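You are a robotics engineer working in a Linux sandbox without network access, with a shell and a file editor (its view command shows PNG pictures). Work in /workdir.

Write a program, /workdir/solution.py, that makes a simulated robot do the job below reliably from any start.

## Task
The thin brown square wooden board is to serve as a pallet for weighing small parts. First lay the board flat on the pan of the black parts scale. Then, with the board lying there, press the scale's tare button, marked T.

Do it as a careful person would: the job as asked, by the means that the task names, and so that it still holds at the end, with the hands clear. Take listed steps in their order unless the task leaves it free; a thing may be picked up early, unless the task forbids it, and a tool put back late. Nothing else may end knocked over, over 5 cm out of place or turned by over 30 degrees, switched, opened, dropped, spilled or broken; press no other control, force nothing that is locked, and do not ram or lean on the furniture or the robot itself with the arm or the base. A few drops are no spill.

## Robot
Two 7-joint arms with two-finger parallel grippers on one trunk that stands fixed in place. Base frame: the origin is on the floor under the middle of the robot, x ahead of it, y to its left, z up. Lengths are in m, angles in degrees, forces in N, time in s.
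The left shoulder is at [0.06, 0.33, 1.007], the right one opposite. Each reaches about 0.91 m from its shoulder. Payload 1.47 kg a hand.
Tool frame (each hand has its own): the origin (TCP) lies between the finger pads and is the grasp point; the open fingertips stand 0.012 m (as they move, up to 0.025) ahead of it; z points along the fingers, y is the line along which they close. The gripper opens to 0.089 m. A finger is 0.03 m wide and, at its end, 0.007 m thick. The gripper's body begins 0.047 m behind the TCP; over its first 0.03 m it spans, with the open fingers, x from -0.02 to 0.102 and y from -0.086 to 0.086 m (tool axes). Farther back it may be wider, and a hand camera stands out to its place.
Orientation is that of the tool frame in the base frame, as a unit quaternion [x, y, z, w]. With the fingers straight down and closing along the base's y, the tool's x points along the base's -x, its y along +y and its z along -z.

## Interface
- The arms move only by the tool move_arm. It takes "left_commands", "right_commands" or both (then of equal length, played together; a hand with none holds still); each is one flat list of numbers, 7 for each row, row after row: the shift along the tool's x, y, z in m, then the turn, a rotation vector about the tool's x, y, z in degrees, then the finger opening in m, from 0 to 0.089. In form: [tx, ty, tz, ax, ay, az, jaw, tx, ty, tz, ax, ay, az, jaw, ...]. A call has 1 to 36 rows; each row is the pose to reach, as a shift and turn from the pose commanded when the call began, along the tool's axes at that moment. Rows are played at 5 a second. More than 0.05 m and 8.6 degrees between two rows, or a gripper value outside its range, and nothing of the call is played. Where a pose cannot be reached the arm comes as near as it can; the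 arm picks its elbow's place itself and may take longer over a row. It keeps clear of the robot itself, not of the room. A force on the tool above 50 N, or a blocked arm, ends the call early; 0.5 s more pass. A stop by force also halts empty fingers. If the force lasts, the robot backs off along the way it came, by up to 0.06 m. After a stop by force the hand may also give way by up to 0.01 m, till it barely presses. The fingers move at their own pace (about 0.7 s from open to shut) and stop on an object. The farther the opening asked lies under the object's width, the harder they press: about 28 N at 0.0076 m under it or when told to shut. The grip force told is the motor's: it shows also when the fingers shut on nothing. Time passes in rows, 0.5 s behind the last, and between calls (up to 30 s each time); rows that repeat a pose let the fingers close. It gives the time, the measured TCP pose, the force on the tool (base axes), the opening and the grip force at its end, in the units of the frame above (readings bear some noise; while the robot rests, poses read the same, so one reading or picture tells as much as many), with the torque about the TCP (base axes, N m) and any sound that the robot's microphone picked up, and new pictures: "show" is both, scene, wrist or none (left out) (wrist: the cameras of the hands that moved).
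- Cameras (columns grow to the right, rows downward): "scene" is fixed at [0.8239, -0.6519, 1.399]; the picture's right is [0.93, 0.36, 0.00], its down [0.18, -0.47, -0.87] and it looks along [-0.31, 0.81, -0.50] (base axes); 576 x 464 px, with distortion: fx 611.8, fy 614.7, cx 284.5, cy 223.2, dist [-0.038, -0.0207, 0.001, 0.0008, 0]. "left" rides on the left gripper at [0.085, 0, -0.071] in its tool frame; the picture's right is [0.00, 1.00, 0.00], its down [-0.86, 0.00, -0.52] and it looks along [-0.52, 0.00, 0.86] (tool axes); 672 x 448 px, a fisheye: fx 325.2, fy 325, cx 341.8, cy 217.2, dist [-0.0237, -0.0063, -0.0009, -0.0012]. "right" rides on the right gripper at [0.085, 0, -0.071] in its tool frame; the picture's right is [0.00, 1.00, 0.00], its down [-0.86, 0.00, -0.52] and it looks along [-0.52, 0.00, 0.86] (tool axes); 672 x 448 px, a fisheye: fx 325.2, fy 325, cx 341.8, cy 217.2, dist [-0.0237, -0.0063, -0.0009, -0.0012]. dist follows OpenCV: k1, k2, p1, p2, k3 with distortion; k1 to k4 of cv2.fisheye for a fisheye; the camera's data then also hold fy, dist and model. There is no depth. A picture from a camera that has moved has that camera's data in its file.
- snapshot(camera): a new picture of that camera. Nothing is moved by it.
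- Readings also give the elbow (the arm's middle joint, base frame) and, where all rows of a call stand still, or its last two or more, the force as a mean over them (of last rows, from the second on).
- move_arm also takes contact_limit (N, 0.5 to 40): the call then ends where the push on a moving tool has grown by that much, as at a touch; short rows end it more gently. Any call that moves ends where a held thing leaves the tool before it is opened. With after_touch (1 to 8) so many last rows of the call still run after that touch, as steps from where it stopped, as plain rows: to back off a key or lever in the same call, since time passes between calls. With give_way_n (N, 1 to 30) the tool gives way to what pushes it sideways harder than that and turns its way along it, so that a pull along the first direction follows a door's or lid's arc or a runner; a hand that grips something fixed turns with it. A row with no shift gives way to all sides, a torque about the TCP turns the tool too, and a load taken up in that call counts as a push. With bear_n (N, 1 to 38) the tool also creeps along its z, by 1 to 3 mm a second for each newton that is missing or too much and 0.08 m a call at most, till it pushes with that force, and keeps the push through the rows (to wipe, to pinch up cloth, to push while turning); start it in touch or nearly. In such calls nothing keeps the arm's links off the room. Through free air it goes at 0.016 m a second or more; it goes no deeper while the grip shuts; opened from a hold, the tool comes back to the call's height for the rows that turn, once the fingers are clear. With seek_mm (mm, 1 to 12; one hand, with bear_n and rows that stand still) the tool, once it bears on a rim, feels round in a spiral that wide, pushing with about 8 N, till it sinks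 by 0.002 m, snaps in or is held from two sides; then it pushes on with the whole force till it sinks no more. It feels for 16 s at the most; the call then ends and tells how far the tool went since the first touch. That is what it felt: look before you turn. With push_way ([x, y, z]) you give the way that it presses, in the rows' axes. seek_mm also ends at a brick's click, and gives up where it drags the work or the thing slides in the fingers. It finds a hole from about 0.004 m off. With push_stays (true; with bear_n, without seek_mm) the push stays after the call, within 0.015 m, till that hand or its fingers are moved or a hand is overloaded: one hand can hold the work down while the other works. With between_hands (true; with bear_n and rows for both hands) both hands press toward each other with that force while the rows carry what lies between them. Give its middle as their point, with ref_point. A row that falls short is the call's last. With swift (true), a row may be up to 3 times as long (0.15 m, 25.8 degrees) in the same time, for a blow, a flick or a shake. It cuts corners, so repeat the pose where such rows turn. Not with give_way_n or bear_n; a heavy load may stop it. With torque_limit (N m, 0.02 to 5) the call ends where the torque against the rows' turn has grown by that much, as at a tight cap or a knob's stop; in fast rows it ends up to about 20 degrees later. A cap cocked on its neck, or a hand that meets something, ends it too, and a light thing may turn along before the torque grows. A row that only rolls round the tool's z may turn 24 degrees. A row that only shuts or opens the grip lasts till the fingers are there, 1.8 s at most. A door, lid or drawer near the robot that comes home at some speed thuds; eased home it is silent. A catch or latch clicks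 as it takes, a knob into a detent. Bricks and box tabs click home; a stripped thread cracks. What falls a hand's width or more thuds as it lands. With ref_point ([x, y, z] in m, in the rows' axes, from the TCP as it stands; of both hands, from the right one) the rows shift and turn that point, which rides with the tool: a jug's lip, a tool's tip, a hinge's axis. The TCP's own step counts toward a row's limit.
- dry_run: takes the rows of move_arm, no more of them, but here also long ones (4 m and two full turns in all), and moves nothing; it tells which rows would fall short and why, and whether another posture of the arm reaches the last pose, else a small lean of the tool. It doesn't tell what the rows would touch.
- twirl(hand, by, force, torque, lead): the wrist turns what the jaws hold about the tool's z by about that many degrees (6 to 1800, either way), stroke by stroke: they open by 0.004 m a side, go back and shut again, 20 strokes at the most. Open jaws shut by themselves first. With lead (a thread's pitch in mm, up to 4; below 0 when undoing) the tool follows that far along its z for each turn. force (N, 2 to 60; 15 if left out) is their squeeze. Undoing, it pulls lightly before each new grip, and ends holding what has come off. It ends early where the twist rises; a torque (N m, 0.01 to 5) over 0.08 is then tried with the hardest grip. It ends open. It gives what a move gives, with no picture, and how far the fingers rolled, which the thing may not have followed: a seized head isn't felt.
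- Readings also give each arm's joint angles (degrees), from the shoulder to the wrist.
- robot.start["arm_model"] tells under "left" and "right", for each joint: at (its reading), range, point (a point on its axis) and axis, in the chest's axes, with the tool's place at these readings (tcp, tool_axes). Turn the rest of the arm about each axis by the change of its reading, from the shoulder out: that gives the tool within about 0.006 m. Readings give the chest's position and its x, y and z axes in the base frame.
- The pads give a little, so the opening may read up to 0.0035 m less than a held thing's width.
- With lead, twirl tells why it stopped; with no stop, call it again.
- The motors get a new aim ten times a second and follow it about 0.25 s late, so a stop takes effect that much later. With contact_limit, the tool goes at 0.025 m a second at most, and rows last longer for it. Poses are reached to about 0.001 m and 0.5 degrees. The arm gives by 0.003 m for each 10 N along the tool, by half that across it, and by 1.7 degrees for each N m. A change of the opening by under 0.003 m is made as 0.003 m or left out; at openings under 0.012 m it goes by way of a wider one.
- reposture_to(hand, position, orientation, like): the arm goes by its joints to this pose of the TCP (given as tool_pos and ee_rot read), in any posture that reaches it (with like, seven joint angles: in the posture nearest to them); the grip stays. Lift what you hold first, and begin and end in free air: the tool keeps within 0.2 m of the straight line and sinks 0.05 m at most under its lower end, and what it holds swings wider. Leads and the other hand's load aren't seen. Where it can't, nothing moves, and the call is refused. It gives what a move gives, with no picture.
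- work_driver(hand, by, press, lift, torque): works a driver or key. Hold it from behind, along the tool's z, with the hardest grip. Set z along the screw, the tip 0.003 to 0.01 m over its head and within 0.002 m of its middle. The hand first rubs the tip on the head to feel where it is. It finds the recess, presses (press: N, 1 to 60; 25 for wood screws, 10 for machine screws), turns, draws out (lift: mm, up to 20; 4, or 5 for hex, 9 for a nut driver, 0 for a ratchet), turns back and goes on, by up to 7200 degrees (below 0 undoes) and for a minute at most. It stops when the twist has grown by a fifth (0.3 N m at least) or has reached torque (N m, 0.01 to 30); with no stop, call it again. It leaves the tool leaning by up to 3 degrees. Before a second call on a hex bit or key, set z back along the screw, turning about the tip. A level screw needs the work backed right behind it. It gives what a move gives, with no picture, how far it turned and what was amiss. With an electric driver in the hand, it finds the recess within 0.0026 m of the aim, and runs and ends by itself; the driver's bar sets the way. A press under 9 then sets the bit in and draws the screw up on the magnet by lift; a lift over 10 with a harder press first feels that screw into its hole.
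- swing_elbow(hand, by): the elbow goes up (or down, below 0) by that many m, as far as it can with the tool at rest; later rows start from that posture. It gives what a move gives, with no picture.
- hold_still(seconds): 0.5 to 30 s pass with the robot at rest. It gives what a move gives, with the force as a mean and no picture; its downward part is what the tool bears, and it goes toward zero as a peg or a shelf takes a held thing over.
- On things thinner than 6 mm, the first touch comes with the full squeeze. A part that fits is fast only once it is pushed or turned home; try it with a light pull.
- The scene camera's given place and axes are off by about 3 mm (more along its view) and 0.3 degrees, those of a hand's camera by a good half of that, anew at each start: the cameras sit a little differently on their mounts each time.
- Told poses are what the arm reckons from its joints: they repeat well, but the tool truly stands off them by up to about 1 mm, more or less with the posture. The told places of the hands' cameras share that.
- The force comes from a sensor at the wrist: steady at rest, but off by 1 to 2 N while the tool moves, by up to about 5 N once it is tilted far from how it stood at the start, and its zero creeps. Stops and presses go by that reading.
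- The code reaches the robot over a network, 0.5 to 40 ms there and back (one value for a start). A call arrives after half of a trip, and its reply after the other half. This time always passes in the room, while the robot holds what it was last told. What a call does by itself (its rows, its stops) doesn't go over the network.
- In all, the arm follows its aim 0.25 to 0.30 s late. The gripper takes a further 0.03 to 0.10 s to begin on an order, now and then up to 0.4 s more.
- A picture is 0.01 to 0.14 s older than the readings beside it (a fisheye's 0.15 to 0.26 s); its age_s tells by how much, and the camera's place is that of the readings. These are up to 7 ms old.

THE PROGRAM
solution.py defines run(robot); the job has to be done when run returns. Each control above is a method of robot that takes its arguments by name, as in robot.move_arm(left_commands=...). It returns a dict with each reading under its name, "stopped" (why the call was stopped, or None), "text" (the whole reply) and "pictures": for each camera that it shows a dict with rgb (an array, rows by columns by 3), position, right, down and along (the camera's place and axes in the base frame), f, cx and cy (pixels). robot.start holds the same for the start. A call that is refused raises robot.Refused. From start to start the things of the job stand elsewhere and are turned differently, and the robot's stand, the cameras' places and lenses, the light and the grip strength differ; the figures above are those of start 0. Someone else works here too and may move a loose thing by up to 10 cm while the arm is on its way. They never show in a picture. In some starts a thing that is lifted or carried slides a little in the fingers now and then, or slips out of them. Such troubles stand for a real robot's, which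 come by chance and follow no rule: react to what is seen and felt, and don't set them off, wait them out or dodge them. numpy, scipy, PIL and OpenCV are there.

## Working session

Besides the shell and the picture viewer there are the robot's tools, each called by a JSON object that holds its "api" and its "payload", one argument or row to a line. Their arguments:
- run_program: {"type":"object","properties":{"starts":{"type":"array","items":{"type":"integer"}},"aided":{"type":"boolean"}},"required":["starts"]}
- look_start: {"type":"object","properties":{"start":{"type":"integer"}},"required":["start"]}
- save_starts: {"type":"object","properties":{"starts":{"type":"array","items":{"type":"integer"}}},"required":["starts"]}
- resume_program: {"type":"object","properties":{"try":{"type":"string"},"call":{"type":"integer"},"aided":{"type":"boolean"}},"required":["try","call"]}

Start 0 reads:
clock: 0.0
left_tool_pos: [0.355, 0.1646, 1.165]
left_ee_rot: [0.001, 1.0, 0.0, 0.001]
left_contact_force: [0.0, 0.0, 0.0]
left_torque: [0.0, 0.0, 0.0]
left_opening: 0.0888
left_finger_force: 0.1
left_joint angles: [45.8, -24.4, -11.7, 107.2, -4.8, 96.7, -145.5]
left_elbow: [0.0159, 0.3908, 1.295]
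right_tool_pos: [0.3684, -0.1339, 1.1707]
right_ee_rot: [0.001, 1.0, 0.0, 0.0]
right_contact_force: [0.0, 0.0, 0.0]
right_torque: [0.0, 0.0, 0.0]
right_opening: 0.0888
right_finger_force: 0.2
right_joint angles: [57.9, -19.7, -19.2, 101.6, -6.4, 97.0, -140.9]
right_elbow: [0.0471, -0.3831, 1.3]
chest position: [-0.0001, 0.0003, 1.0071]
chest axes: [[1.0, -0.0002, 0.0], [0.0002, 1.0, 0.0], [0.0, 0.0, 1.0]]
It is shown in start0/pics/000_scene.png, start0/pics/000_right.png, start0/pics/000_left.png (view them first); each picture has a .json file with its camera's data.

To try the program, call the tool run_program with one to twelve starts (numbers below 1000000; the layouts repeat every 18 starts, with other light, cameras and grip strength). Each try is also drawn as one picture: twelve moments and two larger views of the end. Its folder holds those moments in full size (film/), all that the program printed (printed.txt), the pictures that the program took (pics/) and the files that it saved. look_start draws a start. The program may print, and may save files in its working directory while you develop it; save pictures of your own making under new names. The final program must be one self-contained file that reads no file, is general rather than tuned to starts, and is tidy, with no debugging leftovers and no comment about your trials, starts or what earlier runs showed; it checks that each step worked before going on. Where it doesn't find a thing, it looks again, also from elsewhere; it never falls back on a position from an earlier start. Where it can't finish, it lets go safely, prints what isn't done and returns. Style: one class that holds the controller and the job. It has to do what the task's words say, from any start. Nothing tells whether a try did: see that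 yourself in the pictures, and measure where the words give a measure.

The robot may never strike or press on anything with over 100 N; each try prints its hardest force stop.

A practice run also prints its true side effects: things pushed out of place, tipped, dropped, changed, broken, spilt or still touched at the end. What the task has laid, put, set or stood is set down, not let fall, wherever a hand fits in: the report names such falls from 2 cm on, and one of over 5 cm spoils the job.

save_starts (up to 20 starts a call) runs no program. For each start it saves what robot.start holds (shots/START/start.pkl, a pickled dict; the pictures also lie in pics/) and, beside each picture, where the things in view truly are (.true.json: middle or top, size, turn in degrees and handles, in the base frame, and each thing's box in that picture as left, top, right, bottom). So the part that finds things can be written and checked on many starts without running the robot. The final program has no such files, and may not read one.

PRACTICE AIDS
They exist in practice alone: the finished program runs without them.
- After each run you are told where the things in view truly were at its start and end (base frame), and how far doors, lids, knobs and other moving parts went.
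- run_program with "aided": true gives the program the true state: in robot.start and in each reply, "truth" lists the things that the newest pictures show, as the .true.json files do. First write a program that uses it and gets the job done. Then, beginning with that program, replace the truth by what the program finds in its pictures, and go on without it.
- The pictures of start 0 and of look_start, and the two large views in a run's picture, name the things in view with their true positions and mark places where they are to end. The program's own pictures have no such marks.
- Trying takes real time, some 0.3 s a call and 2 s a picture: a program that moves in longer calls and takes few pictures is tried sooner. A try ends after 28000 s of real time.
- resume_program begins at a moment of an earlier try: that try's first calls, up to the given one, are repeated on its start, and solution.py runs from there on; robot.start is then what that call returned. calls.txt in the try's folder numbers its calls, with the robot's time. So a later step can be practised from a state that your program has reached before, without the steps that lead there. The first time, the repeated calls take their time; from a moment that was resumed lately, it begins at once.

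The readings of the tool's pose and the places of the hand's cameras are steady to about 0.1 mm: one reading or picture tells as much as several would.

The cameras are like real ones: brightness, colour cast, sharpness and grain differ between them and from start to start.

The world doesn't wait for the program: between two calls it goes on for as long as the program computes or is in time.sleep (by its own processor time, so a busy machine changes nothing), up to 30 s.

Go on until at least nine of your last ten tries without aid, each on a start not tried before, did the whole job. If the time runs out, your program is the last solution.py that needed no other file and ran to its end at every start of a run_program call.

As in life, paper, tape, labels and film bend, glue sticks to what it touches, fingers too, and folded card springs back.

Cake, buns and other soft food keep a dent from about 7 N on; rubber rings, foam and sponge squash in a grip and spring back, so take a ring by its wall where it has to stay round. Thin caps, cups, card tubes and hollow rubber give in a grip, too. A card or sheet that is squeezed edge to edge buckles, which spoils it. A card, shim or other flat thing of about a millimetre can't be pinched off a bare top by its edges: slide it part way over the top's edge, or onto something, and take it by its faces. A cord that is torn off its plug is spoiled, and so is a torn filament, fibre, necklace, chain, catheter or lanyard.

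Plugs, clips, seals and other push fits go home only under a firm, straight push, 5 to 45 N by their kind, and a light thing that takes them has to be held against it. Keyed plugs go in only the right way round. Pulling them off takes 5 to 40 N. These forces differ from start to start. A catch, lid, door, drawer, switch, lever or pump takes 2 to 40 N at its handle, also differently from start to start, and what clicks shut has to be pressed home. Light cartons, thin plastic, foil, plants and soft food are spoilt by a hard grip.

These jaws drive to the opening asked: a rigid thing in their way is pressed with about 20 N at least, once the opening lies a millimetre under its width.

```bash
cd /workdir; ls -laR . | head -50; cat start0/pics/*.json; python3 -c "import cv2, numpy, scipy; print(cv2.__version__, numpy.__version__, scipy.__version__)"; nproc; free -g
```

```text
.:
total 16
drwxr-xr-x  4 agent agent 4096 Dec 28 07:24 .
drwxr-xr-x 22 root  root  4096 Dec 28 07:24 ..
drwxr-xr-x  2 agent agent 4096 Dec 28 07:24 pics
drwxr-xr-x  3 agent agent 4096 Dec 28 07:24 start0

./pics:
total 8
drwxr-xr-x 2 agent agent 4096 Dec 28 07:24 .
drwxr-xr-x 4 agent agent 4096 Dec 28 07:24 ..

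./start0:
total 12
drwxr-xr-x 3 agent agent 4096 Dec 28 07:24 .
drwxr-xr-x 4 agent agent 4096 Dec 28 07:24 ..
drwxr-xr-x 2 agent agent 4096 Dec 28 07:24 pics

./start0/pics:
total 1288
drwxr-xr-x 2 agent agent   4096 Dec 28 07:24 .
drwxr-xr-x 3 agent agent   4096 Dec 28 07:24 ..
-rw-r--r-- 1 agent agent    276 Jan  1  1970 000_left.json
-rw-r--r-- 1 agent agent 436299 Jan  1  1970 000_left.png
-rw-r--r-- 1 agent agent    275 Jan  1  1970 000_right.json
-rw-r--r-- 1 agent agent 466622 Jan  1  1970 000_right.png
-rw-r--r-- 1 agent agent    273 Jan  1  1970 000_scene.json
-rw-r--r-- 1 agent agent 390247 Jan  1  1970 000_scene.png
{"position": [0.2705, 0.1663, 1.2358], "right": [0.0025, 1.0, -0.0018], "down": [0.8556, -0.0012, 0.5177], "along": [0.5177, -0.0028, -0.8556], "f": 325.2, "cx": 341.8, "cy": 217.2, "fy": 325.0, "dist": [-0.0237, -0.0063, -0.0009, -0.0012], "model": "fisheye", "age_s": 0.174}{"position": [0.2835, -0.1337, 1.24], "right": [0.0018, 1.0, -0.0009], "down": [0.8562, -0.0011, 0.5167], "along": [0.5167, -0.0017, -0.8562], "f": 325.2, "cx": 341.8, "cy": 217.2, "fy": 325.0, "dist": [-0.0237, -0.0063, -0.0009, -0.0012], "model": "fisheye", "age_s": 0.184}{"position": [0.8239, -0.6519, 1.399], "right": [0.9337, 0.358, 0.0], "down": [0.1786, -0.4658, -0.8667], "along": [-0.3103, 0.8092, -0.4988], "f": 611.8, "cx": 284.5, "cy": 223.2, "fy": 614.7, "dist": [-0.038, -0.0207, 0.001, 0.0008, 0], "model": "radial", "age_s": 0.085}4.12.0 2.3.5 1.16.1
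2
               total        used        free      shared  buff/cache   available
Mem:               3           0           3           0           0           3
Swap:              0           0           0
```

View /workdir/start0/pics/000_scene.png

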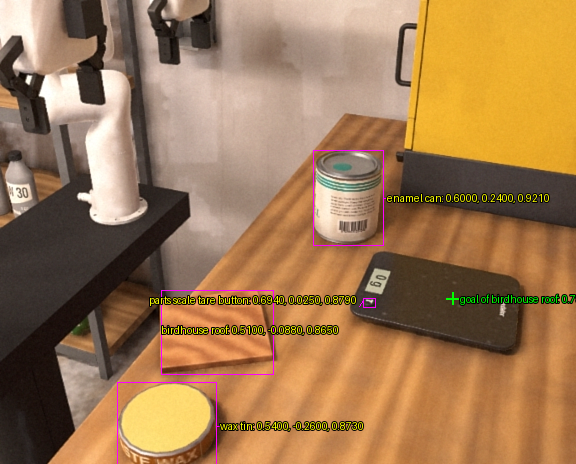

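View /workdir/start0/pics/000_right.png

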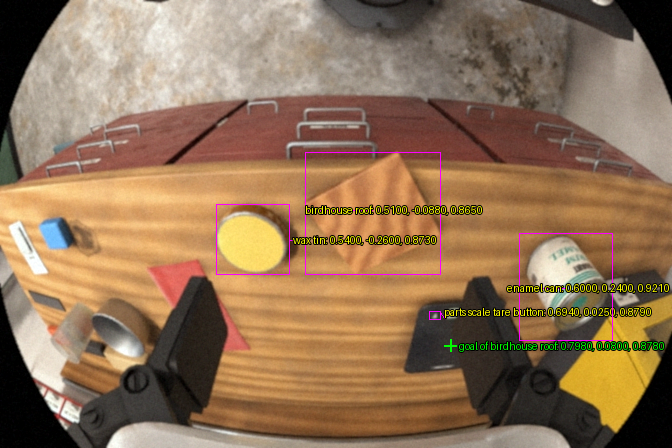

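View /workdir/start0/pics/000_left.png

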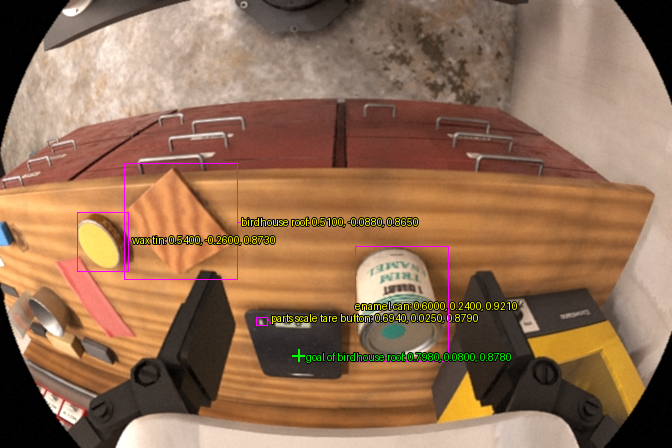

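{"api": "save_starts", "payload": {
  "starts": [0,1,2,3,4,5,6,7,8,9,10,11,12,13,14,15,16,17]
}}

```text
shots/0: start.pkl, pics/000_scene.true.json, pics/000_right.true.json, pics/000_left.true.json
shots/1: start.pkl, pics/000_scene.true.json, pics/000_right.true.json, pics/000_left.true.json
shots/2: start.pkl, pics/000_scene.true.json, pics/000_right.true.json, pics/000_left.true.json
shots/3: start.pkl, pics/000_scene.true.json, pics/000_right.true.json, pics/000_left.true.json
shots/4: start.pkl, pics/000_scene.true.json, pics/000_right.true.json, pics/000_left.true.json
shots/5: start.pkl, pics/000_scene.true.json, pics/000_right.true.json, pics/000_left.true.json
shots/6: start.pkl, pics/000_scene.true.json, pics/000_right.true.json, pics/000_left.true.json
shots/7: start.pkl, pics/000_scene.true.json, pics/000_right.true.json, pics/000_left.true.json
shots/8: start.pkl, pics/000_scene.true.json, pics/000_right.true.json, pics/000_left.true.json
shots/9: start.pkl, pics/000_scene.true.json, pics/000_right.true.json, pics/000_left.true.json
shots/10: start.pkl, pics/000_scene.true.json, pics/000_right.true.json, pics/000_left.true.json
shots/11: start.pkl, pics/000_scene.true.json, pics/000_right.true.json, pics/000_left.true.json
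shots/12: start.pkl, pics/000_scene.true.json, pics/000_right.true.json, pics/000_left.true.json
shots/13: start.pkl, pics/000_scene.true.json, pics/000_right.true.json, pics/000_left.true.json
shots/14: start.pkl, pics/000_scene.true.json, pics/000_right.true.json, pics/000_left.true.json
shots/15: start.pkl, pics/000_scene.true.json, pics/000_right.true.json, pics/000_left.true.json
shots/16: start.pkl, pics/000_scene.true.json, pics/000_right.true.json, pics/000_left.true.json
shots/17: start.pkl, pics/000_scene.true.json, pics/000_right.true.json, pics/000_left.true.json
```

```bash
cd /workdir; ls shots/0 shots/0/pics; cat shots/0/pics/000_scene.true.json; echo; python3 -c "
import pickle
d=pickle.load(open('shots/0/start.pkl','rb'))
for k,v in d.items():
    if k=='pictures':
        for c,p in v.items(): print(c,{a:(b if a!='rgb' else b.shape) for a,b in p.items()})
    else: print(k,repr(v))
"
for i in $(seq 0 17); do echo $i; python3 -c "
import json
seen={}
for c in ['scene','left','right']:
    for t in json.load(open('shots/$i/pics/000_%s.true.json'%c)):
        t=dict(t); t.pop('box',None)
        seen[t.get('name')]=t
for t in seen.values(): print('  ',t)
"; done
```

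```text
shots/0:
pics
start.pkl

shots/0/pics:
000_left.json
000_left.png
000_left.true.json
000_right.json
000_right.png
000_right.true.json
000_scene.json
000_scene.png
000_scene.true.json
{"time_s": 0.0, "things": [{"name": "birdhouse roof", "centre": [0.51, -0.088, 0.865], "size": [0.14, 0.14, 0.011], "yaw": -149.0, "tilt": 0, "foot_top_z": [0.86, 0.871], "box": [161, 290, 273, 374]}, {"name": "parts scale pan", "top": [0.798, 0.08, 0.878], "size": [0.146, 0.14], "yaw": -90.0}, {"name": "parts scale tare button", "centre": [0.694, 0.025, 0.879], "handles": [[0.694, 0.025, 0.881]], "moves": "slides", "axis": [0.0, 0.0, -1.0], "now": -0.0, "shut_open": [0.0, 0.002], "box": [363, 298, 375, 307]}, {"name": "enamel can", "centre": [0.6, 0.24, 0.921], "size": [0.108, 0.108, 0.122], "yaw": -90.0, "tilt": 0, "foot_top_z": [0.86, 0.982], "box": [313, 150, 383, 245]}, {"name": "wax tin", "centre": [0.54, -0.26, 0.873], "size": [0.104, 0.104, 0.026], "yaw": -90.0, "tilt": 0, "foot_top_z": [0.86, 0.886], "box": [117, 382, 216, 468]}]}
stopped None
text 'clock: 0.0\nleft_tool_pos: [0.355, 0.1646, 1.165]\nleft_ee_rot: [0.001, 1.0, 0.0, 0.001]\nleft_contact_force: [0.0, 0.0, 0.0]\nleft_torque: [0.0, 0.0, 0.0]\nleft_opening: 0.0888\nleft_finger_force: 0.1\nleft_joint angles: [45.8, -24.4, -11.7, 107.2, -4.8, 96.7, -145.5]\nleft_elbow: [0.0159, 0.3908, 1.295]\nright_tool_pos: [0.3684, -0.1339, 1.1707]\nright_ee_rot: [0.001, 1.0, 0.0, 0.0]\nright_contact_force: [0.0, 0.0, 0.0]\nright_torque: [0.0, 0.0, 0.0]\nright_opening: 0.0888\nright_finger_force: 0.2\nright_joint angles: [57.9, -19.7, -19.2, 101.6, -6.4, 97.0, -140.9]\nright_elbow: [0.0471, -0.3831, 1.3]\nchest position: [-0.0001, 0.0003, 1.0071]\nchest axes: [[1.0, -0.0002, 0.0], [0.0002, 1.0, 0.0], [0.0, 0.0, 1.0]]'
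clock 0.0
left_tool_pos [0.355, 0.1646, 1.165]
left_ee_rot [0.001, 1.0, 0.0, 0.001]
left_contact_force [0.0, 0.0, 0.0]
left_torque [0.0, 0.0, 0.0]
left_opening 0.0888
left_finger_force 0.1
left_joint angles [45.8, -24.4, -11.7, 107.2, -4.8, 96.7, -145.5]
left_elbow [0.0159, 0.3908, 1.295]
right_tool_pos [0.3684, -0.1339, 1.1707]
right_ee_rot [0.001, 1.0, 0.0, 0.0]
right_contact_force [0.0, 0.0, 0.0]
right_torque [0.0, 0.0, 0.0]
right_opening 0.0888
right_finger_force 0.2
right_joint angles [57.9, -19.7, -19.2, 101.6, -6.4, 97.0, -140.9]
right_elbow [0.0471, -0.3831, 1.3]
chest position [-0.0001, 0.0003, 1.0071]
chest axes [[1.0, -0.0002, 0.0], [0.0002, 1.0, 0.0], [0.0, 0.0, 1.0]]
scene {'position': array([ 0.8239, -0.6519,  1.399 ]), 'right': array([0.9337, 0.358 , 0.    ]), 'down': array([ 0.1786, -0.4658, -0.8667]), 'along': array([-0.3103,  0.8092, -0.4988]), 'f': 611.8, 'cx': 284.5, 'cy': 223.2, 'fy': 614.7, 'dist': array([-0.038 , -0.0207,  0.001 ,  0.0008,  0.    ]), 'model': 'radial', 'age_s': 0.085, 'rgb': (464, 576, 3)}
right {'position': array([ 0.2835, -0.1337,  1.24  ]), 'right': array([ 1.8e-03,  1.0e+00, -9.0e-04]), 'down': array([ 0.8562, -0.0011,  0.5167]), 'along': array([ 0.5167, -0.0017, -0.8562]), 'f': 325.2, 'cx': 341.8, 'cy': 217.2, 'fy': 325.0, 'dist': array([-0.0237, -0.0063, -0.0009, -0.0012]), 'model': 'fisheye', 'age_s': 0.184, 'rgb': (448, 672, 3)}
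left {'position': array([0.2705, 0.1663, 1.2358]), 'right': array([ 0.0025,  1.    , -0.0018]), 'down': array([ 0.8556, -0.0012,  0.5177]), 'along': array([ 0.5177, -0.0028, -0.8556]), 'f': 325.2, 'cx': 341.8, 'cy': 217.2, 'fy': 325.0, 'dist': array([-0.0237, -0.0063, -0.0009, -0.0012]), 'model': 'fisheye', 'age_s': 0.174, 'rgb': (448, 672, 3)}
arm_model {'left': {'at': [45.81, -24.4, -11.67, 107.21, -4.82, 96.65, -145.52], 'range': [[-175.0, 175.0], [-116.0, 118.0], [-175.0, 175.0], [-3.0, 181.0], [-175.0, 175.0], [-95.0, 178.0], [-175.0, 175.0]], 'point': [[0.06, 0.33, 0.0], [0.06, 0.33, 0.0], [-0.0244, 0.4168, 0.2668], [0.0159, 0.3906, 0.2881], [0.2921, 0.208, 0.4049], [0.2921, 0.208, 0.4049], [0.3548, 0.1648, 0.308]], 'axis': [[0.0, 0.0, -1.0], [0.717, 0.697, 0.0], [0.288, -0.2963, -0.9106], [0.5739, 0.8147, -0.0835], [-0.8175, 0.5639, -0.1171], [0.5678, 0.8232, 0.0], [-0.001, 0.0007, 1.0]], 'slides': [False, False, False, False, False, False, False], 'tcp': [0.3549, 0.1647, 0.1582], 'tool_axes': [[-1.0, 0.0021, -0.001], [0.0021, 1.0, -0.0007], [0.001, -0.0007, -1.0]]}, 'right': {'at': [57.93, -19.67, -19.16, 101.64, -6.39, 96.99, -140.9], 'range': [[-175.0, 175.0], [-116.0, 118.0], [-175.0, 175.0], [-3.0, 181.0], [-175.0, 175.0], [-95.0, 178.0], [-175.0, 175.0]], 'point': [[0.06, -0.33, 0.0], [0.06, -0.33, 0.0], [0.0076, -0.4136, 0.2759], [0.047, -0.3831, 0.2926], [0.3093, -0.1817, 0.4106], [0.3093, -0.1817, 0.4106], [0.3683, -0.1338, 0.3136]], 'axis': [[0.0, 0.0, 1.0], [-0.8474, 0.531, 0.0], [-0.1787, -0.2852, 0.9417], [-0.6363, 0.7635, 0.1105], [0.7711, 0.6251, 0.1214], [-0.6297, 0.7768, 0.0], [-0.0003, -0.0002, -1.0]], 'slides': [False, False, False, False, False, False, False], 'tcp': [0.3683, -0.1339, 0.1638], 'tool_axes': [[-1.0, 0.0012, 0.0003], [0.0012, 1.0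, -0.0002], [-0.0003, -0.0002, -1.0]]}}
0
1
2
3
4
5
6
7
8
9
10
11
12
13
14
15
16
17Traceback (most recent call last):
  File "<string>", line 6, in <module>
    t=dict(t); t.pop('box',None)
ValueError: dictionary update sequence element #0 has length 1; 2 is required
Traceback (most recent call last):
  File "<string>", line 6, in <module>
    t=dict(t); t.pop('box',None)
ValueError: dictionary update sequence element #0 has length 1; 2 is required
Traceback (most recent call last):
  File "<string>", line 6, in <module>
    t=dict(t); t.pop('box',None)
ValueError: dictionary update sequence element #0 has length 1; 2 is required
Traceback (most recent call last):
  File "<string>", line 6, in <module>
    t=dict(t); t.pop('box',None)
ValueError: dictionary update sequence element #0 has length 1; 2 is required
Traceback (most recent call last):
  File "<string>", line 6, in <module>
    t=dict(t); t.pop('box',None)
ValueError: dictionary update sequence element #0 has length 1; 2 is required
Traceback (most recent call last):
  File "<string>", line 6, in <module>
    t=dict(t); t.pop('box',None)
ValueError: dictionary update sequence element #0 has length 1; 2 is required
Traceback (most recent call last):
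  File "<string>", line 6, in <module>
    t=dict(t); t.pop('box',None)
ValueError: dictionary update sequence element #0 has length 1; 2 is required
Traceback (most recent call last):
  File "<string>", line 6, in <module>
    t=dict(t); t.pop('box',None)
ValueError: dictionary update sequence element #0 has length 1; 2 is required
Traceback (most recent call last):
  File "<string>", line 6, in <module>
    t=dict(t); t.pop('box',None)
ValueError: dictionary update sequence element #0 has length 1; 2 is required
Traceback (most recent call last):
  File "<string>", line 6, in <module>
    t=dict(t); t.pop('box',None)
ValueError: dictionary update sequence element #0 has length 1; 2 is required
Traceback (most recent call last):
  File "<string>", line 6, in <module>
    t=dict(t); t.pop('box',None)
ValueError: dictionary update sequence element #0 has length 1; 2 is required
Traceback (most recent call last):
  File "<string>", line 6, in <module>
    t=dict(t); t.pop('box',None)
ValueError: dictionary update sequence element #0 has length 1; 2 is required
Traceback (most recent call last):
  File "<string>", line 6, in <module>
    t=dict(t); t.pop('box',None)
ValueError: dictionary update sequence element #0 has length 1; 2 is required
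Traceback (most recent call last):
  File "<string>", line 6, in <module>
    t=dict(t); t.pop('box',None)
ValueError: dictionary update sequence element #0 has length 1; 2 is required
Traceback (most recent call last):
  File "<string>", line 6, in <module>
    t=dict(t); t.pop('box',None)
ValueError: dictionary update sequence element #0 has length 1; 2 is required
Traceback (most recent call last):
  File "<string>", line 6, in <module>
    t=dict(t); t.pop('box',None)
ValueError: dictionary update sequence element #0 has length 1; 2 is required
Traceback (most recent call last):
  File "<string>", line 6, in <module>
    t=dict(t); t.pop('box',None)
ValueError: dictionary update sequence element #0 has length 1; 2 is required
Traceback (most recent call last):
  File "<string>", line 6, in <module>
    t=dict(t); t.pop('box',None)
ValueError: dictionary update sequence element #0 has length 1; 2 is required
```

```bash
cd /workdir; mkdir -p dev; cat > dev/common.py <<'E'
import json, pickle, numpy as np, cv2
def truth(i):
    seen={}
    for c in ['scene','left','right']:
        for t in json.load(open(f'/workdir/shots/{i}/pics/000_{c}.true.json'))['things']:
            t=dict(t); t.pop('box',None); seen[t['name']]=t
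    return seen
def start(i): return pickle.load(open(f'/workdir/shots/{i}/start.pkl','rb'))
E
cd dev; python3 -c "
from common import *
for i in range(18):
    s=start(i)
    print(i,s['left_tool_pos'],s['right_tool_pos'],s['chest position'],s['pictures']['scene']['position'],s['pictures']['scene']['along'])
    for t in truth(i).values(): print('    ',{k:v for k,v in t.items() if k not in('moves','axis','now','tilt')})
for c in ['scene','left','right']:
  for b in range(2):
    ims=[start(i)['pictures'][c]['rgb'].copy() for i in range(b*9,b*9+9)]
    for k,im in enumerate(ims): cv2.putText(im,str(b*9+k),(5,25),0,1,(0,255,0),2)
    print(set(im.shape for im in ims))
    m=np.vstack([np.hstack(ims[r*3:r*3+3]) for r in range(3)])
    cv2.imwrite(f'm_{c}{b}.png',m[...,::-1])
"
```

```text
0 [0.355, 0.1646, 1.165] [0.3684, -0.1339, 1.1707] [-0.0001, 0.0003, 1.0071] [ 0.8239 -0.6519  1.399 ] [-0.3103  0.8092 -0.4988]
     {'name': 'birdhouse roof', 'centre': [0.51, -0.088, 0.865], 'size': [0.14, 0.14, 0.011], 'yaw': -149.0, 'foot_top_z': [0.86, 0.871]}
     {'name': 'parts scale pan', 'top': [0.798, 0.08, 0.878], 'size': [0.146, 0.14], 'yaw': -90.0}
     {'name': 'parts scale tare button', 'centre': [0.694, 0.025, 0.879], 'handles': [[0.694, 0.025, 0.881]], 'shut_open': [0.0, 0.002]}
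     {'name': 'enamel can', 'centre': [0.6, 0.24, 0.921], 'size': [0.108, 0.108, 0.122], 'yaw': -90.0, 'foot_top_z': [0.86, 0.982]}
     {'name': 'wax tin', 'centre': [0.54, -0.26, 0.873], 'size': [0.104, 0.104, 0.026], 'yaw': -90.0, 'foot_top_z': [0.86, 0.886]}
1 [0.3857, 0.255, 1.1212] [0.3689, -0.1311, 1.1334] [0.0, -0.0001, 1.0069] [0.8475 0.3822 1.6583] [-0.4348 -0.4026 -0.8055]
     {'name': 'birdhouse roof', 'centre': [0.483, 0.074, 0.865], 'size': [0.14, 0.14, 0.011], 'yaw': -92.0, 'foot_top_z': [0.86, 0.871]}
     {'name': 'parts scale pan', 'top': [0.748, 0.08, 0.878], 'size': [0.146, 0.14], 'yaw': -90.0}
     {'name': 'parts scale tare button', 'centre': [0.644, 0.025, 0.879], 'handles': [[0.644, 0.025, 0.881]], 'shut_open': [0.0, 0.002]}
     {'name': 'enamel can', 'centre': [0.55, 0.24, 0.921], 'size': [0.108, 0.108, 0.122], 'yaw': -90.0, 'foot_top_z': [0.86, 0.982]}
     {'name': 'wax tin', 'centre': [0.49, -0.26, 0.873], 'size': [0.104, 0.104, 0.026], 'yaw': -90.0, 'foot_top_z': [0.86, 0.886]}
     {'name': 'paint mixer door', 'centre': [0.621, 0.526, 1.121], 'handles': [[0.585, 0.415, 1.12]], 'pivot': [0.615, 0.678, 0.86], 'shut_open': [0.0, 105.0]}
     {'name': 'paint mixer timer', 'centre': [0.604, 0.46, 0.91], 'handles': [[0.597, 0.46, 0.91]], 'pivot': [0.615, 0.46, 0.91], 'shut_open': [0.0, 270.0]}
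2 [0.3448, 0.1848, 1.1687] [0.3821, -0.0855, 1.1143] [-0.0001, 0.0001, 1.0071] [ 0.6946 -0.4647  1.6026] [-0.1549  0.6824 -0.7144]
     {'name': 'birdhouse roof', 'centre': [0.519, 0.078, 0.865], 'size': [0.14, 0.14, 0.011], 'yaw': 115.0, 'foot_top_z': [0.86, 0.871]}
     {'name': 'parts scale pan', 'top': [0.798, 0.08, 0.878], 'size': [0.146, 0.14], 'yaw': -90.0}
     {'name': 'parts scale tare button', 'centre': [0.694, 0.025, 0.879], 'handles': [[0.694, 0.025, 0.881]], 'shut_open': [0.0, 0.002]}
     {'name': 'wax tin', 'centre': [0.54, -0.26, 0.873], 'size': [0.104, 0.104, 0.026], 'yaw': -90.0, 'foot_top_z': [0.86, 0.886]}
     {'name': 'enamel can', 'centre': [0.6, 0.24, 0.921], 'size': [0.108, 0.108, 0.122], 'yaw': -90.0, 'foot_top_z': [0.86, 0.982]}
3 [0.356, 0.1633, 1.1044] [0.3455, -0.6111, 1.1322] [0.0, -0.0001, 1.0069] [0.71   0.3337 1.7597] [-0.247  -0.5026 -0.8285]
     {'name': 'birdhouse roof', 'centre': [0.707, -0.166, 0.865], 'size': [0.14, 0.14, 0.011], 'yaw': -2.0, 'foot_top_z': [0.86, 0.871]}
     {'name': 'parts scale pan', 'top': [0.798, 0.08, 0.878], 'size': [0.146, 0.14], 'yaw': -90.0}
     {'name': 'parts scale tare button', 'centre': [0.694, 0.025, 0.879], 'handles': [[0.694, 0.025, 0.881]], 'shut_open': [0.0, 0.002]}
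     {'name': 'enamel can', 'centre': [0.6, 0.24, 0.921], 'size': [0.108, 0.108, 0.122], 'yaw': -90.0, 'foot_top_z': [0.86, 0.982]}
     {'name': 'wax pad', 'centre': [0.54, -0.7, 0.874], 'corners': [[0.571, -0.735, 0.876], [0.564, -0.66, 0.876], [0.509, -0.665, 0.876], [0.515, -0.74, 0.876]], 'top_z': 0.888}
4 [0.4162, 0.2023, 1.0905] [0.3786, -0.1007, 1.0673] [-0.0001, 0.0, 1.007] [0.9147 0.4755 1.6229] [-0.3725 -0.5243 -0.7658]
     {'name': 'birdhouse roof', 'centre': [0.542, 0.035, 0.865], 'size': [0.14, 0.14, 0.011], 'yaw': 1.0, 'foot_top_z': [0.86, 0.871]}
     {'name': 'parts scale pan', 'top': [0.848, 0.08, 0.878], 'size': [0.146, 0.14], 'yaw': -90.0}
     {'name': 'parts scale tare button', 'centre': [0.744, 0.025, 0.879], 'handles': [[0.744, 0.025, 0.881]], 'shut_open': [0.0, 0.002]}
     {'name': 'enamel can', 'centre': [0.65, 0.24, 0.921], 'size': [0.108, 0.108, 0.122], 'yaw': -90.0, 'foot_top_z': [0.86, 0.982]}
     {'name': 'wax tin', 'centre': [0.59, -0.26, 0.873], 'size': [0.104, 0.104, 0.026], 'yaw': -90.0, 'foot_top_z': [0.86, 0.886]}
     {'name': 'paint mixer timer', 'centre': [0.704, 0.46, 0.91], 'handles': [[0.697, 0.46, 0.91]], 'pivot': [0.715, 0.46, 0.91], 'shut_open': [0.0, 270.0]}
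     {'name': 'paint mixer door', 'centre': [0.721, 0.526, 1.121], 'handles': [[0.685, 0.415, 1.12]], 'pivot': [0.715, 0.678, 0.86], 'shut_open': [0.0, 105.0]}
5 [0.3471, 0.1813, 1.1506] [0.4455, -0.6732, 1.0404] [-0.0001, 0.0, 1.0071] [ 0.9206 -0.7882  1.739 ] [-0.4039  0.58   -0.7075]
     {'name': 'birdhouse roof', 'centre': [0.727, -0.155, 0.865], 'size': [0.14, 0.14, 0.011], 'yaw': -3.0, 'foot_top_z': [0.86, 0.871]}
     {'name': 'parts scale pan', 'top': [0.798, 0.13, 0.878], 'size': [0.146, 0.14], 'yaw': -90.0}
     {'name': 'parts scale tare button', 'centre': [0.694, 0.075, 0.879], 'handles': [[0.694, 0.075, 0.881]], 'shut_open': [0.0, 0.002]}
     {'name': 'wax pad', 'centre': [0.54, -0.65, 0.874], 'corners': [[0.571, -0.685, 0.876], [0.564, -0.61, 0.876], [0.509, -0.615, 0.876], [0.515, -0.69, 0.876]], 'top_z': 0.888}
     {'name': 'bag of screws', 'centre': [0.6, -0.85, 0.867], 'size': [0.09, 0.15, 0.014], 'yaw': -80.0, 'foot_top_z': [0.86, 0.874]}
     {'name': 'enamel can', 'centre': [0.6, 0.29, 0.921], 'size': [0.108, 0.108, 0.122], 'yaw': -90.0, 'foot_top_z': [0.86, 0.982]}
     {'name': 'oil measuring jug', 'centre': [0.79, -0.72, 0.925], 'size': [0.092, 0.09, 0.13], 'yaw': -90.0, 'foot_top_z': [0.86, 0.99]}
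     {'name': 'chain bath tin', 'centre': [0.77, -0.56, 0.89], 'size': [0.14, 0.136, 0.06], 'yaw': -90.0, 'foot_top_z': [0.86, 0.92]}
     {'name': 'angles drawer', 'centre': [0.666, -0.72, 0.723], 'handles': [[0.446, -0.72, 0.738]], 'shut_open': [0.0, 0.408]}
     {'name': 'steel mending plate', 'centre': [0.78, -0.91, 0.863], 'size': [0.18, 0.044, 0.006], 'yaw': -90.0, 'foot_top_z': [0.86, 0.866]}
6 [0.3685, 0.133, 1.1096] [0.3469, -0.6095, 1.073] [0.0001, 0.0, 1.0071] [ 0.732  -0.816   1.7126] [-0.251   0.6384 -0.7276]
     {'name': 'birdhouse roof', 'centre': [0.694, -0.154, 0.865], 'size': [0.14, 0.14, 0.011], 'yaw': 109.0, 'foot_top_z': [0.86, 0.871]}
     {'name': 'parts scale pan', 'top': [0.798, 0.08, 0.878], 'size': [0.146, 0.14], 'yaw': -90.0}
     {'name': 'parts scale tare button', 'centre': [0.694, 0.025, 0.879], 'handles': [[0.694, 0.025, 0.881]], 'shut_open': [0.0, 0.002]}
     {'name': 'wax pad', 'centre': [0.54, -0.7, 0.874], 'corners': [[0.571, -0.735, 0.876], [0.564, -0.66, 0.876], [0.509, -0.665, 0.876], [0.515, -0.74, 0.876]], 'top_z': 0.888}
     {'name': 'enamel can', 'centre': [0.6, 0.24, 0.921], 'size': [0.108, 0.108, 0.122], 'yaw': -90.0, 'foot_top_z': [0.86, 0.982]}
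     {'name': 'bag of screws', 'centre': [0.6, -0.9, 0.867], 'size': [0.09, 0.15, 0.014], 'yaw': -80.0, 'foot_top_z': [0.86, 0.874]}
     {'name': 'wax tin', 'centre': [0.54, -0.26, 0.873], 'size': [0.104, 0.104, 0.026], 'yaw': -90.0, 'foot_top_z': [0.86, 0.886]}
7 [0.3486, 0.179, 1.1329] [0.3709, -0.1263, 1.139] [-0.0, 0.0001, 1.0072] [ 0.8769 -0.5502  1.5035] [-0.3502  0.7118 -0.6088]
     {'name': 'birdhouse roof', 'centre': [0.594, 0.025, 0.865], 'size': [0.14, 0.14, 0.011], 'yaw': 22.0, 'foot_top_z': [0.86, 0.871]}
     {'name': 'parts scale pan', 'top': [0.848, 0.08, 0.878], 'size': [0.146, 0.14], 'yaw': -90.0}
     {'name': 'parts scale tare button', 'centre': [0.744, 0.025, 0.879], 'handles': [[0.744, 0.025, 0.881]], 'shut_open': [0.0, 0.002]}
     {'name': 'wax tin', 'centre': [0.59, -0.26, 0.873], 'size': [0.104, 0.104, 0.026], 'yaw': -90.0, 'foot_top_z': [0.86, 0.886]}
     {'name': 'enamel can', 'centre': [0.65, 0.24, 0.921], 'size': [0.108, 0.108, 0.122], 'yaw': -90.0, 'foot_top_z': [0.86, 0.982]}
8 [0.3599, 0.1543, 1.1533] [0.3364, -0.2, 1.1278] [0.0, -0.0, 1.0068] [0.8756 0.4016 1.5794] [-0.4429 -0.5116 -0.7363]
     {'name': 'birdhouse roof', 'centre': [0.638, -0.203, 0.865], 'size': [0.14, 0.14, 0.011], 'yaw': 4.0, 'foot_top_z': [0.86, 0.871]}
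     {'name': 'parts scale pan', 'top': [0.748, 0.08, 0.878], 'size': [0.146, 0.14], 'yaw': -90.0}
     {'name': 'parts scale tare button', 'centre': [0.644, 0.025, 0.879], 'handles': [[0.644, 0.025, 0.881]], 'shut_open': [0.0, 0.002]}
     {'name': 'wax tin', 'centre': [0.49, -0.26, 0.873], 'size': [0.104, 0.104, 0.026], 'yaw': -90.0, 'foot_top_z': [0.86, 0.886]}
     {'name': 'enamel can', 'centre': [0.55, 0.24, 0.921], 'size': [0.108, 0.108, 0.122], 'yaw': -90.0, 'foot_top_z': [0.86, 0.982]}
9 [0.335, 0.2029, 1.1699] [0.3778, -0.1021, 1.0761] [-0.0, -0.0001, 1.0071] [0.7662 0.4997 1.6189] [-0.3173 -0.5548 -0.7691]
     {'name': 'birdhouse roof', 'centre': [0.465, 0.021, 0.865], 'size': [0.14, 0.14, 0.011], 'yaw': -56.0, 'foot_top_z': [0.86, 0.871]}
     {'name': 'parts scale pan', 'top': [0.748, 0.08, 0.878], 'size': [0.146, 0.14], 'yaw': -90.0}
     {'name': 'parts scale tare button', 'centre': [0.644, 0.025, 0.879], 'handles': [[0.644, 0.025, 0.881]], 'shut_open': [0.0, 0.002]}
     {'name': 'wax tin', 'centre': [0.49, -0.26, 0.873], 'size': [0.104, 0.104, 0.026], 'yaw': -90.0, 'foot_top_z': [0.86, 0.886]}
     {'name': 'enamel can', 'centre': [0.55, 0.24, 0.921], 'size': [0.108, 0.108, 0.122], 'yaw': -90.0, 'foot_top_z': [0.86, 0.982]}
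     {'name': 'knobs drawer', 'centre': [0.616, -0.15, 0.723], 'handles': [[0.396, -0.15, 0.738]], 'shut_open': [0.0, 0.408]}
     {'name': 'paint mixer door', 'centre': [0.621, 0.526, 1.121], 'handles': [[0.585, 0.415, 1.12]], 'pivot': [0.615, 0.678, 0.86], 'shut_open': [0.0, 105.0]}
     {'name': 'parts scale', 'centre': [0.73, 0.08, 0.869], 'size': [0.17, 0.22, 0.018], 'yaw': -90.0, 'foot_top_z': [0.86, 0.878]}
10 [0.363, 0.1495, 1.0907] [0.4526, -0.1964, 1.0647] [0.0, 0.0, 1.0069] [0.6538 0.485  1.6186] [-0.0697 -0.6253 -0.7772]
     {'name': 'birdhouse roof', 'centre': [0.567, -0.08, 0.865], 'size': [0.14, 0.14, 0.011], 'yaw': -58.0, 'foot_top_z': [0.86, 0.871]}
     {'name': 'parts scale pan', 'top': [0.848, 0.03, 0.878], 'size': [0.146, 0.14], 'yaw': -90.0}
     {'name': 'parts scale tare button', 'centre': [0.744, -0.025, 0.879], 'handles': [[0.744, -0.025, 0.881]], 'shut_open': [0.0, 0.002]}
     {'name': 'wax tin', 'centre': [0.59, -0.31, 0.873], 'size': [0.104, 0.104, 0.026], 'yaw': -90.0, 'foot_top_z': [0.86, 0.886]}
     {'name': 'enamel can', 'centre': [0.65, 0.19, 0.921], 'size': [0.108, 0.108, 0.122], 'yaw': -90.0, 'foot_top_z': [0.86, 0.982]}
     {'name': 'knobs drawer', 'centre': [0.716, -0.2, 0.723], 'handles': [[0.496, -0.2, 0.738]], 'shut_open': [0.0, 0.408]}
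11 [0.3909, 0.2482, 1.0912] [0.3681, -0.1346, 1.118] [0.0, 0.0001, 1.007] [ 0.8183 -0.5449  1.4404] [-0.3342  0.7449 -0.5774]
     {'name': 'birdhouse roof', 'centre': [0.563, 0.039, 0.865], 'size': [0.14, 0.14, 0.011], 'yaw': -98.0, 'foot_top_z': [0.86, 0.871]}
     {'name': 'parts scale pan', 'top': [0.798, 0.08, 0.878], 'size': [0.146, 0.14], 'yaw': -90.0}
     {'name': 'parts scale tare button', 'centre': [0.694, 0.025, 0.879], 'handles': [[0.694, 0.025, 0.881]], 'shut_open': [0.0, 0.002]}
     {'name': 'enamel can', 'centre': [0.6, 0.24, 0.921], 'size': [0.108, 0.108, 0.122], 'yaw': -90.0, 'foot_top_z': [0.86, 0.982]}
     {'name': 'wax tin', 'centre': [0.54, -0.26, 0.873], 'size': [0.104, 0.104, 0.026], 'yaw': -90.0, 'foot_top_z': [0.86, 0.886]}
     {'name': 'paint mixer timer', 'centre': [0.654, 0.46, 0.91], 'handles': [[0.647, 0.46, 0.91]], 'pivot': [0.665, 0.46, 0.91], 'shut_open': [0.0, 270.0]}
     {'name': 'paint mixer door', 'centre': [0.671, 0.526, 1.121], 'handles': [[0.635, 0.415, 1.12]], 'pivot': [0.665, 0.678, 0.86], 'shut_open': [0.0, 105.0]}
12 [0.3562, 0.1603, 1.0976] [0.3696, -0.1304, 1.1215] [-0.0001, 0.0001, 1.007] [ 0.7071 -0.6219  1.4687] [-0.1655  0.793  -0.5863]
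     {'name': 'birdhouse roof', 'centre': [0.513, 0.008, 0.865], 'size': [0.14, 0.14, 0.011], 'yaw': 113.0, 'foot_top_z': [0.86, 0.871]}
     {'name': 'parts scale pan', 'top': [0.798, 0.03, 0.878], 'size': [0.146, 0.14], 'yaw': -90.0}
     {'name': 'parts scale tare button', 'centre': [0.694, -0.025, 0.879], 'handles': [[0.694, -0.025, 0.881]], 'shut_open': [0.0, 0.002]}
     {'name': 'enamel can', 'centre': [0.6, 0.19, 0.921], 'size': [0.108, 0.108, 0.122], 'yaw': -90.0, 'foot_top_z': [0.86, 0.982]}
     {'name': 'wax tin', 'centre': [0.54, -0.31, 0.873], 'size': [0.104, 0.104, 0.026], 'yaw': -90.0, 'foot_top_z': [0.86, 0.886]}
     {'name': 'paint mixer timer', 'centre': [0.654, 0.41, 0.91], 'handles': [[0.647, 0.41, 0.91]], 'pivot': [0.665, 0.41, 0.91], 'shut_open': [0.0, 270.0]}
     {'name': 'paint mixer door', 'centre': [0.671, 0.476, 1.121], 'handles': [[0.635, 0.365, 1.12]], 'pivot': [0.665, 0.628, 0.86], 'shut_open': [0.0, 105.0]}
13 [0.4166, 0.2018, 1.0669] [0.3735, -0.1188, 1.1561] [0.0001, -0.0001, 1.0072] [ 0.419  -0.5949  1.4513] [ 0.1553  0.83   -0.5356]
     {'name': 'birdhouse roof', 'centre': [0.524, 0.067, 0.865], 'size': [0.14, 0.14, 0.011], 'yaw': 164.0, 'foot_top_z': [0.86, 0.871]}
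     {'name': 'parts scale pan', 'top': [0.798, 0.08, 0.878], 'size': [0.146, 0.14], 'yaw': -90.0}
     {'name': 'parts scale tare button', 'centre': [0.694, 0.025, 0.879], 'handles': [[0.694, 0.025, 0.881]], 'shut_open': [0.0, 0.002]}
     {'name': 'enamel can', 'centre': [0.6, 0.24, 0.921], 'size': [0.108, 0.108, 0.122], 'yaw': -90.0, 'foot_top_z': [0.86, 0.982]}
     {'name': 'wax tin', 'centre': [0.54, -0.26, 0.873], 'size': [0.104, 0.104, 0.026], 'yaw': -90.0, 'foot_top_z': [0.86, 0.886]}
     {'name': 'paint mixer timer', 'centre': [0.654, 0.46, 0.91], 'handles': [[0.647, 0.46, 0.91]], 'pivot': [0.665, 0.46, 0.91], 'shut_open': [0.0, 270.0]}
     {'name': 'paint mixer door', 'centre': [0.671, 0.526, 1.121], 'handles': [[0.635, 0.415, 1.12]], 'pivot': [0.665, 0.678, 0.86], 'shut_open': [0.0, 105.0]}
     {'name': 'parts scale', 'centre': [0.78, 0.08, 0.869], 'size': [0.17, 0.22, 0.018], 'yaw': -90.0, 'foot_top_z': [0.86, 0.878]}
14 [0.3365, 0.1999, 1.1604] [0.3671, -0.1365, 1.1287] [-0.0003, -0.0, 1.007] [0.6286 0.47   1.6487] [-0.1447 -0.5488 -0.8233]
     {'name': 'birdhouse roof', 'centre': [0.5, 0.061, 0.865], 'size': [0.14, 0.14, 0.011], 'yaw': 8.0, 'foot_top_z': [0.86, 0.871]}
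     {'name': 'parts scale pan', 'top': [0.748, 0.13, 0.878], 'size': [0.146, 0.14], 'yaw': -90.0}
     {'name': 'parts scale tare button', 'centre': [0.644, 0.075, 0.879], 'handles': [[0.644, 0.075, 0.881]], 'shut_open': [0.0, 0.002]}
     {'name': 'wax tin', 'centre': [0.49, -0.21, 0.873], 'size': [0.104, 0.104, 0.026], 'yaw': -90.0, 'foot_top_z': [0.86, 0.886]}
     {'name': 'enamel can', 'centre': [0.55, 0.29, 0.921], 'size': [0.108, 0.108, 0.122], 'yaw': -90.0, 'foot_top_z': [0.86, 0.982]}
15 [0.3439, 0.1865, 1.1248] [0.3728, -0.1202, 1.0851] [-0.0, -0.0002, 1.0072] [ 0.5316 -0.5188  1.5643] [ 0.1217  0.7268 -0.676 ]
     {'name': 'birdhouse roof', 'centre': [0.524, 0.052, 0.865], 'size': [0.14, 0.14, 0.011], 'yaw': 40.0, 'foot_top_z': [0.86, 0.871]}
     {'name': 'parts scale pan', 'top': [0.798, 0.13, 0.878], 'size': [0.146, 0.14], 'yaw': -90.0}
     {'name': 'parts scale tare button', 'centre': [0.694, 0.075, 0.879], 'handles': [[0.694, 0.075, 0.881]], 'shut_open': [0.0, 0.002]}
     {'name': 'wax tin', 'centre': [0.54, -0.21, 0.873], 'size': [0.104, 0.104, 0.026], 'yaw': -90.0, 'foot_top_z': [0.86, 0.886]}
     {'name': 'enamel can', 'centre': [0.6, 0.29, 0.921], 'size': [0.108, 0.108, 0.122], 'yaw': -90.0, 'foot_top_z': [0.86, 0.982]}
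16 [0.3621, 0.1494, 1.096] [0.3763, -0.1072, 1.1698] [0.0, 0.0002, 1.007] [ 0.8946 -0.8458  1.6701] [-0.3277  0.7293 -0.6006]
     {'name': 'birdhouse roof', 'centre': [0.491, -0.062, 0.865], 'size': [0.14, 0.14, 0.011], 'yaw': 142.0, 'foot_top_z': [0.86, 0.871]}
     {'name': 'parts scale pan', 'top': [0.748, 0.08, 0.878], 'size': [0.146, 0.14], 'yaw': -90.0}
     {'name': 'parts scale tare button', 'centre': [0.644, 0.025, 0.879], 'handles': [[0.644, 0.025, 0.881]], 'shut_open': [0.0, 0.002]}
     {'name': 'enamel can', 'centre': [0.55, 0.24, 0.921], 'size': [0.108, 0.108, 0.122], 'yaw': -90.0, 'foot_top_z': [0.86, 0.982]}
     {'name': 'wax tin', 'centre': [0.49, -0.26, 0.873], 'size': [0.104, 0.104, 0.026], 'yaw': -90.0, 'foot_top_z': [0.86, 0.886]}
     {'name': 'paint mixer timer', 'centre': [0.604, 0.46, 0.91], 'handles': [[0.597, 0.46, 0.91]], 'pivot': [0.615, 0.46, 0.91], 'shut_open': [0.0, 270.0]}
     {'name': 'parts scale', 'centre': [0.73, 0.08, 0.869], 'size': [0.17, 0.22, 0.018], 'yaw': -90.0, 'foot_top_z': [0.86, 0.878]}
17 [0.3346, 0.2045, 1.157] [0.3795, -0.0963, 1.163] [-0.0, -0.0, 1.0069] [ 0.5623 -0.5255  1.5388] [-0.078   0.7158 -0.6939]
     {'name': 'birdhouse roof', 'centre': [0.487, 0.022, 0.865], 'size': [0.14, 0.14, 0.011], 'yaw': -71.0, 'foot_top_z': [0.86, 0.871]}
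     {'name': 'parts scale pan', 'top': [0.748, 0.08, 0.878], 'size': [0.146, 0.14], 'yaw': -90.0}
     {'name': 'parts scale tare button', 'centre': [0.644, 0.025, 0.879], 'handles': [[0.644, 0.025, 0.881]], 'shut_open': [0.0, 0.002]}
     {'name': 'enamel can', 'centre': [0.55, 0.24, 0.921], 'size': [0.108, 0.108, 0.122], 'yaw': -90.0, 'foot_top_z': [0.86, 0.982]}
     {'name': 'wax tin', 'centre': [0.49, -0.26, 0.873], 'size': [0.104, 0.104, 0.026], 'yaw': -90.0, 'foot_top_z': [0.86, 0.886]}
     {'name': 'paint mixer door', 'centre': [0.621, 0.526, 1.121], 'handles': [[0.585, 0.415, 1.12]], 'pivot': [0.615, 0.678, 0.86], 'shut_open': [0.0, 105.0]}
     {'name': 'paint mixer timer', 'centre': [0.604, 0.46, 0.91], 'handles': [[0.597, 0.46, 0.91]], 'pivot': [0.615, 0.46, 0.91], 'shut_open': [0.0, 270.0]}
{(464, 576, 3)}
{(464, 576, 3)}
{(448, 672, 3)}
{(448, 672, 3)}
{(448, 672, 3)}
{(448, 672, 3)}
```

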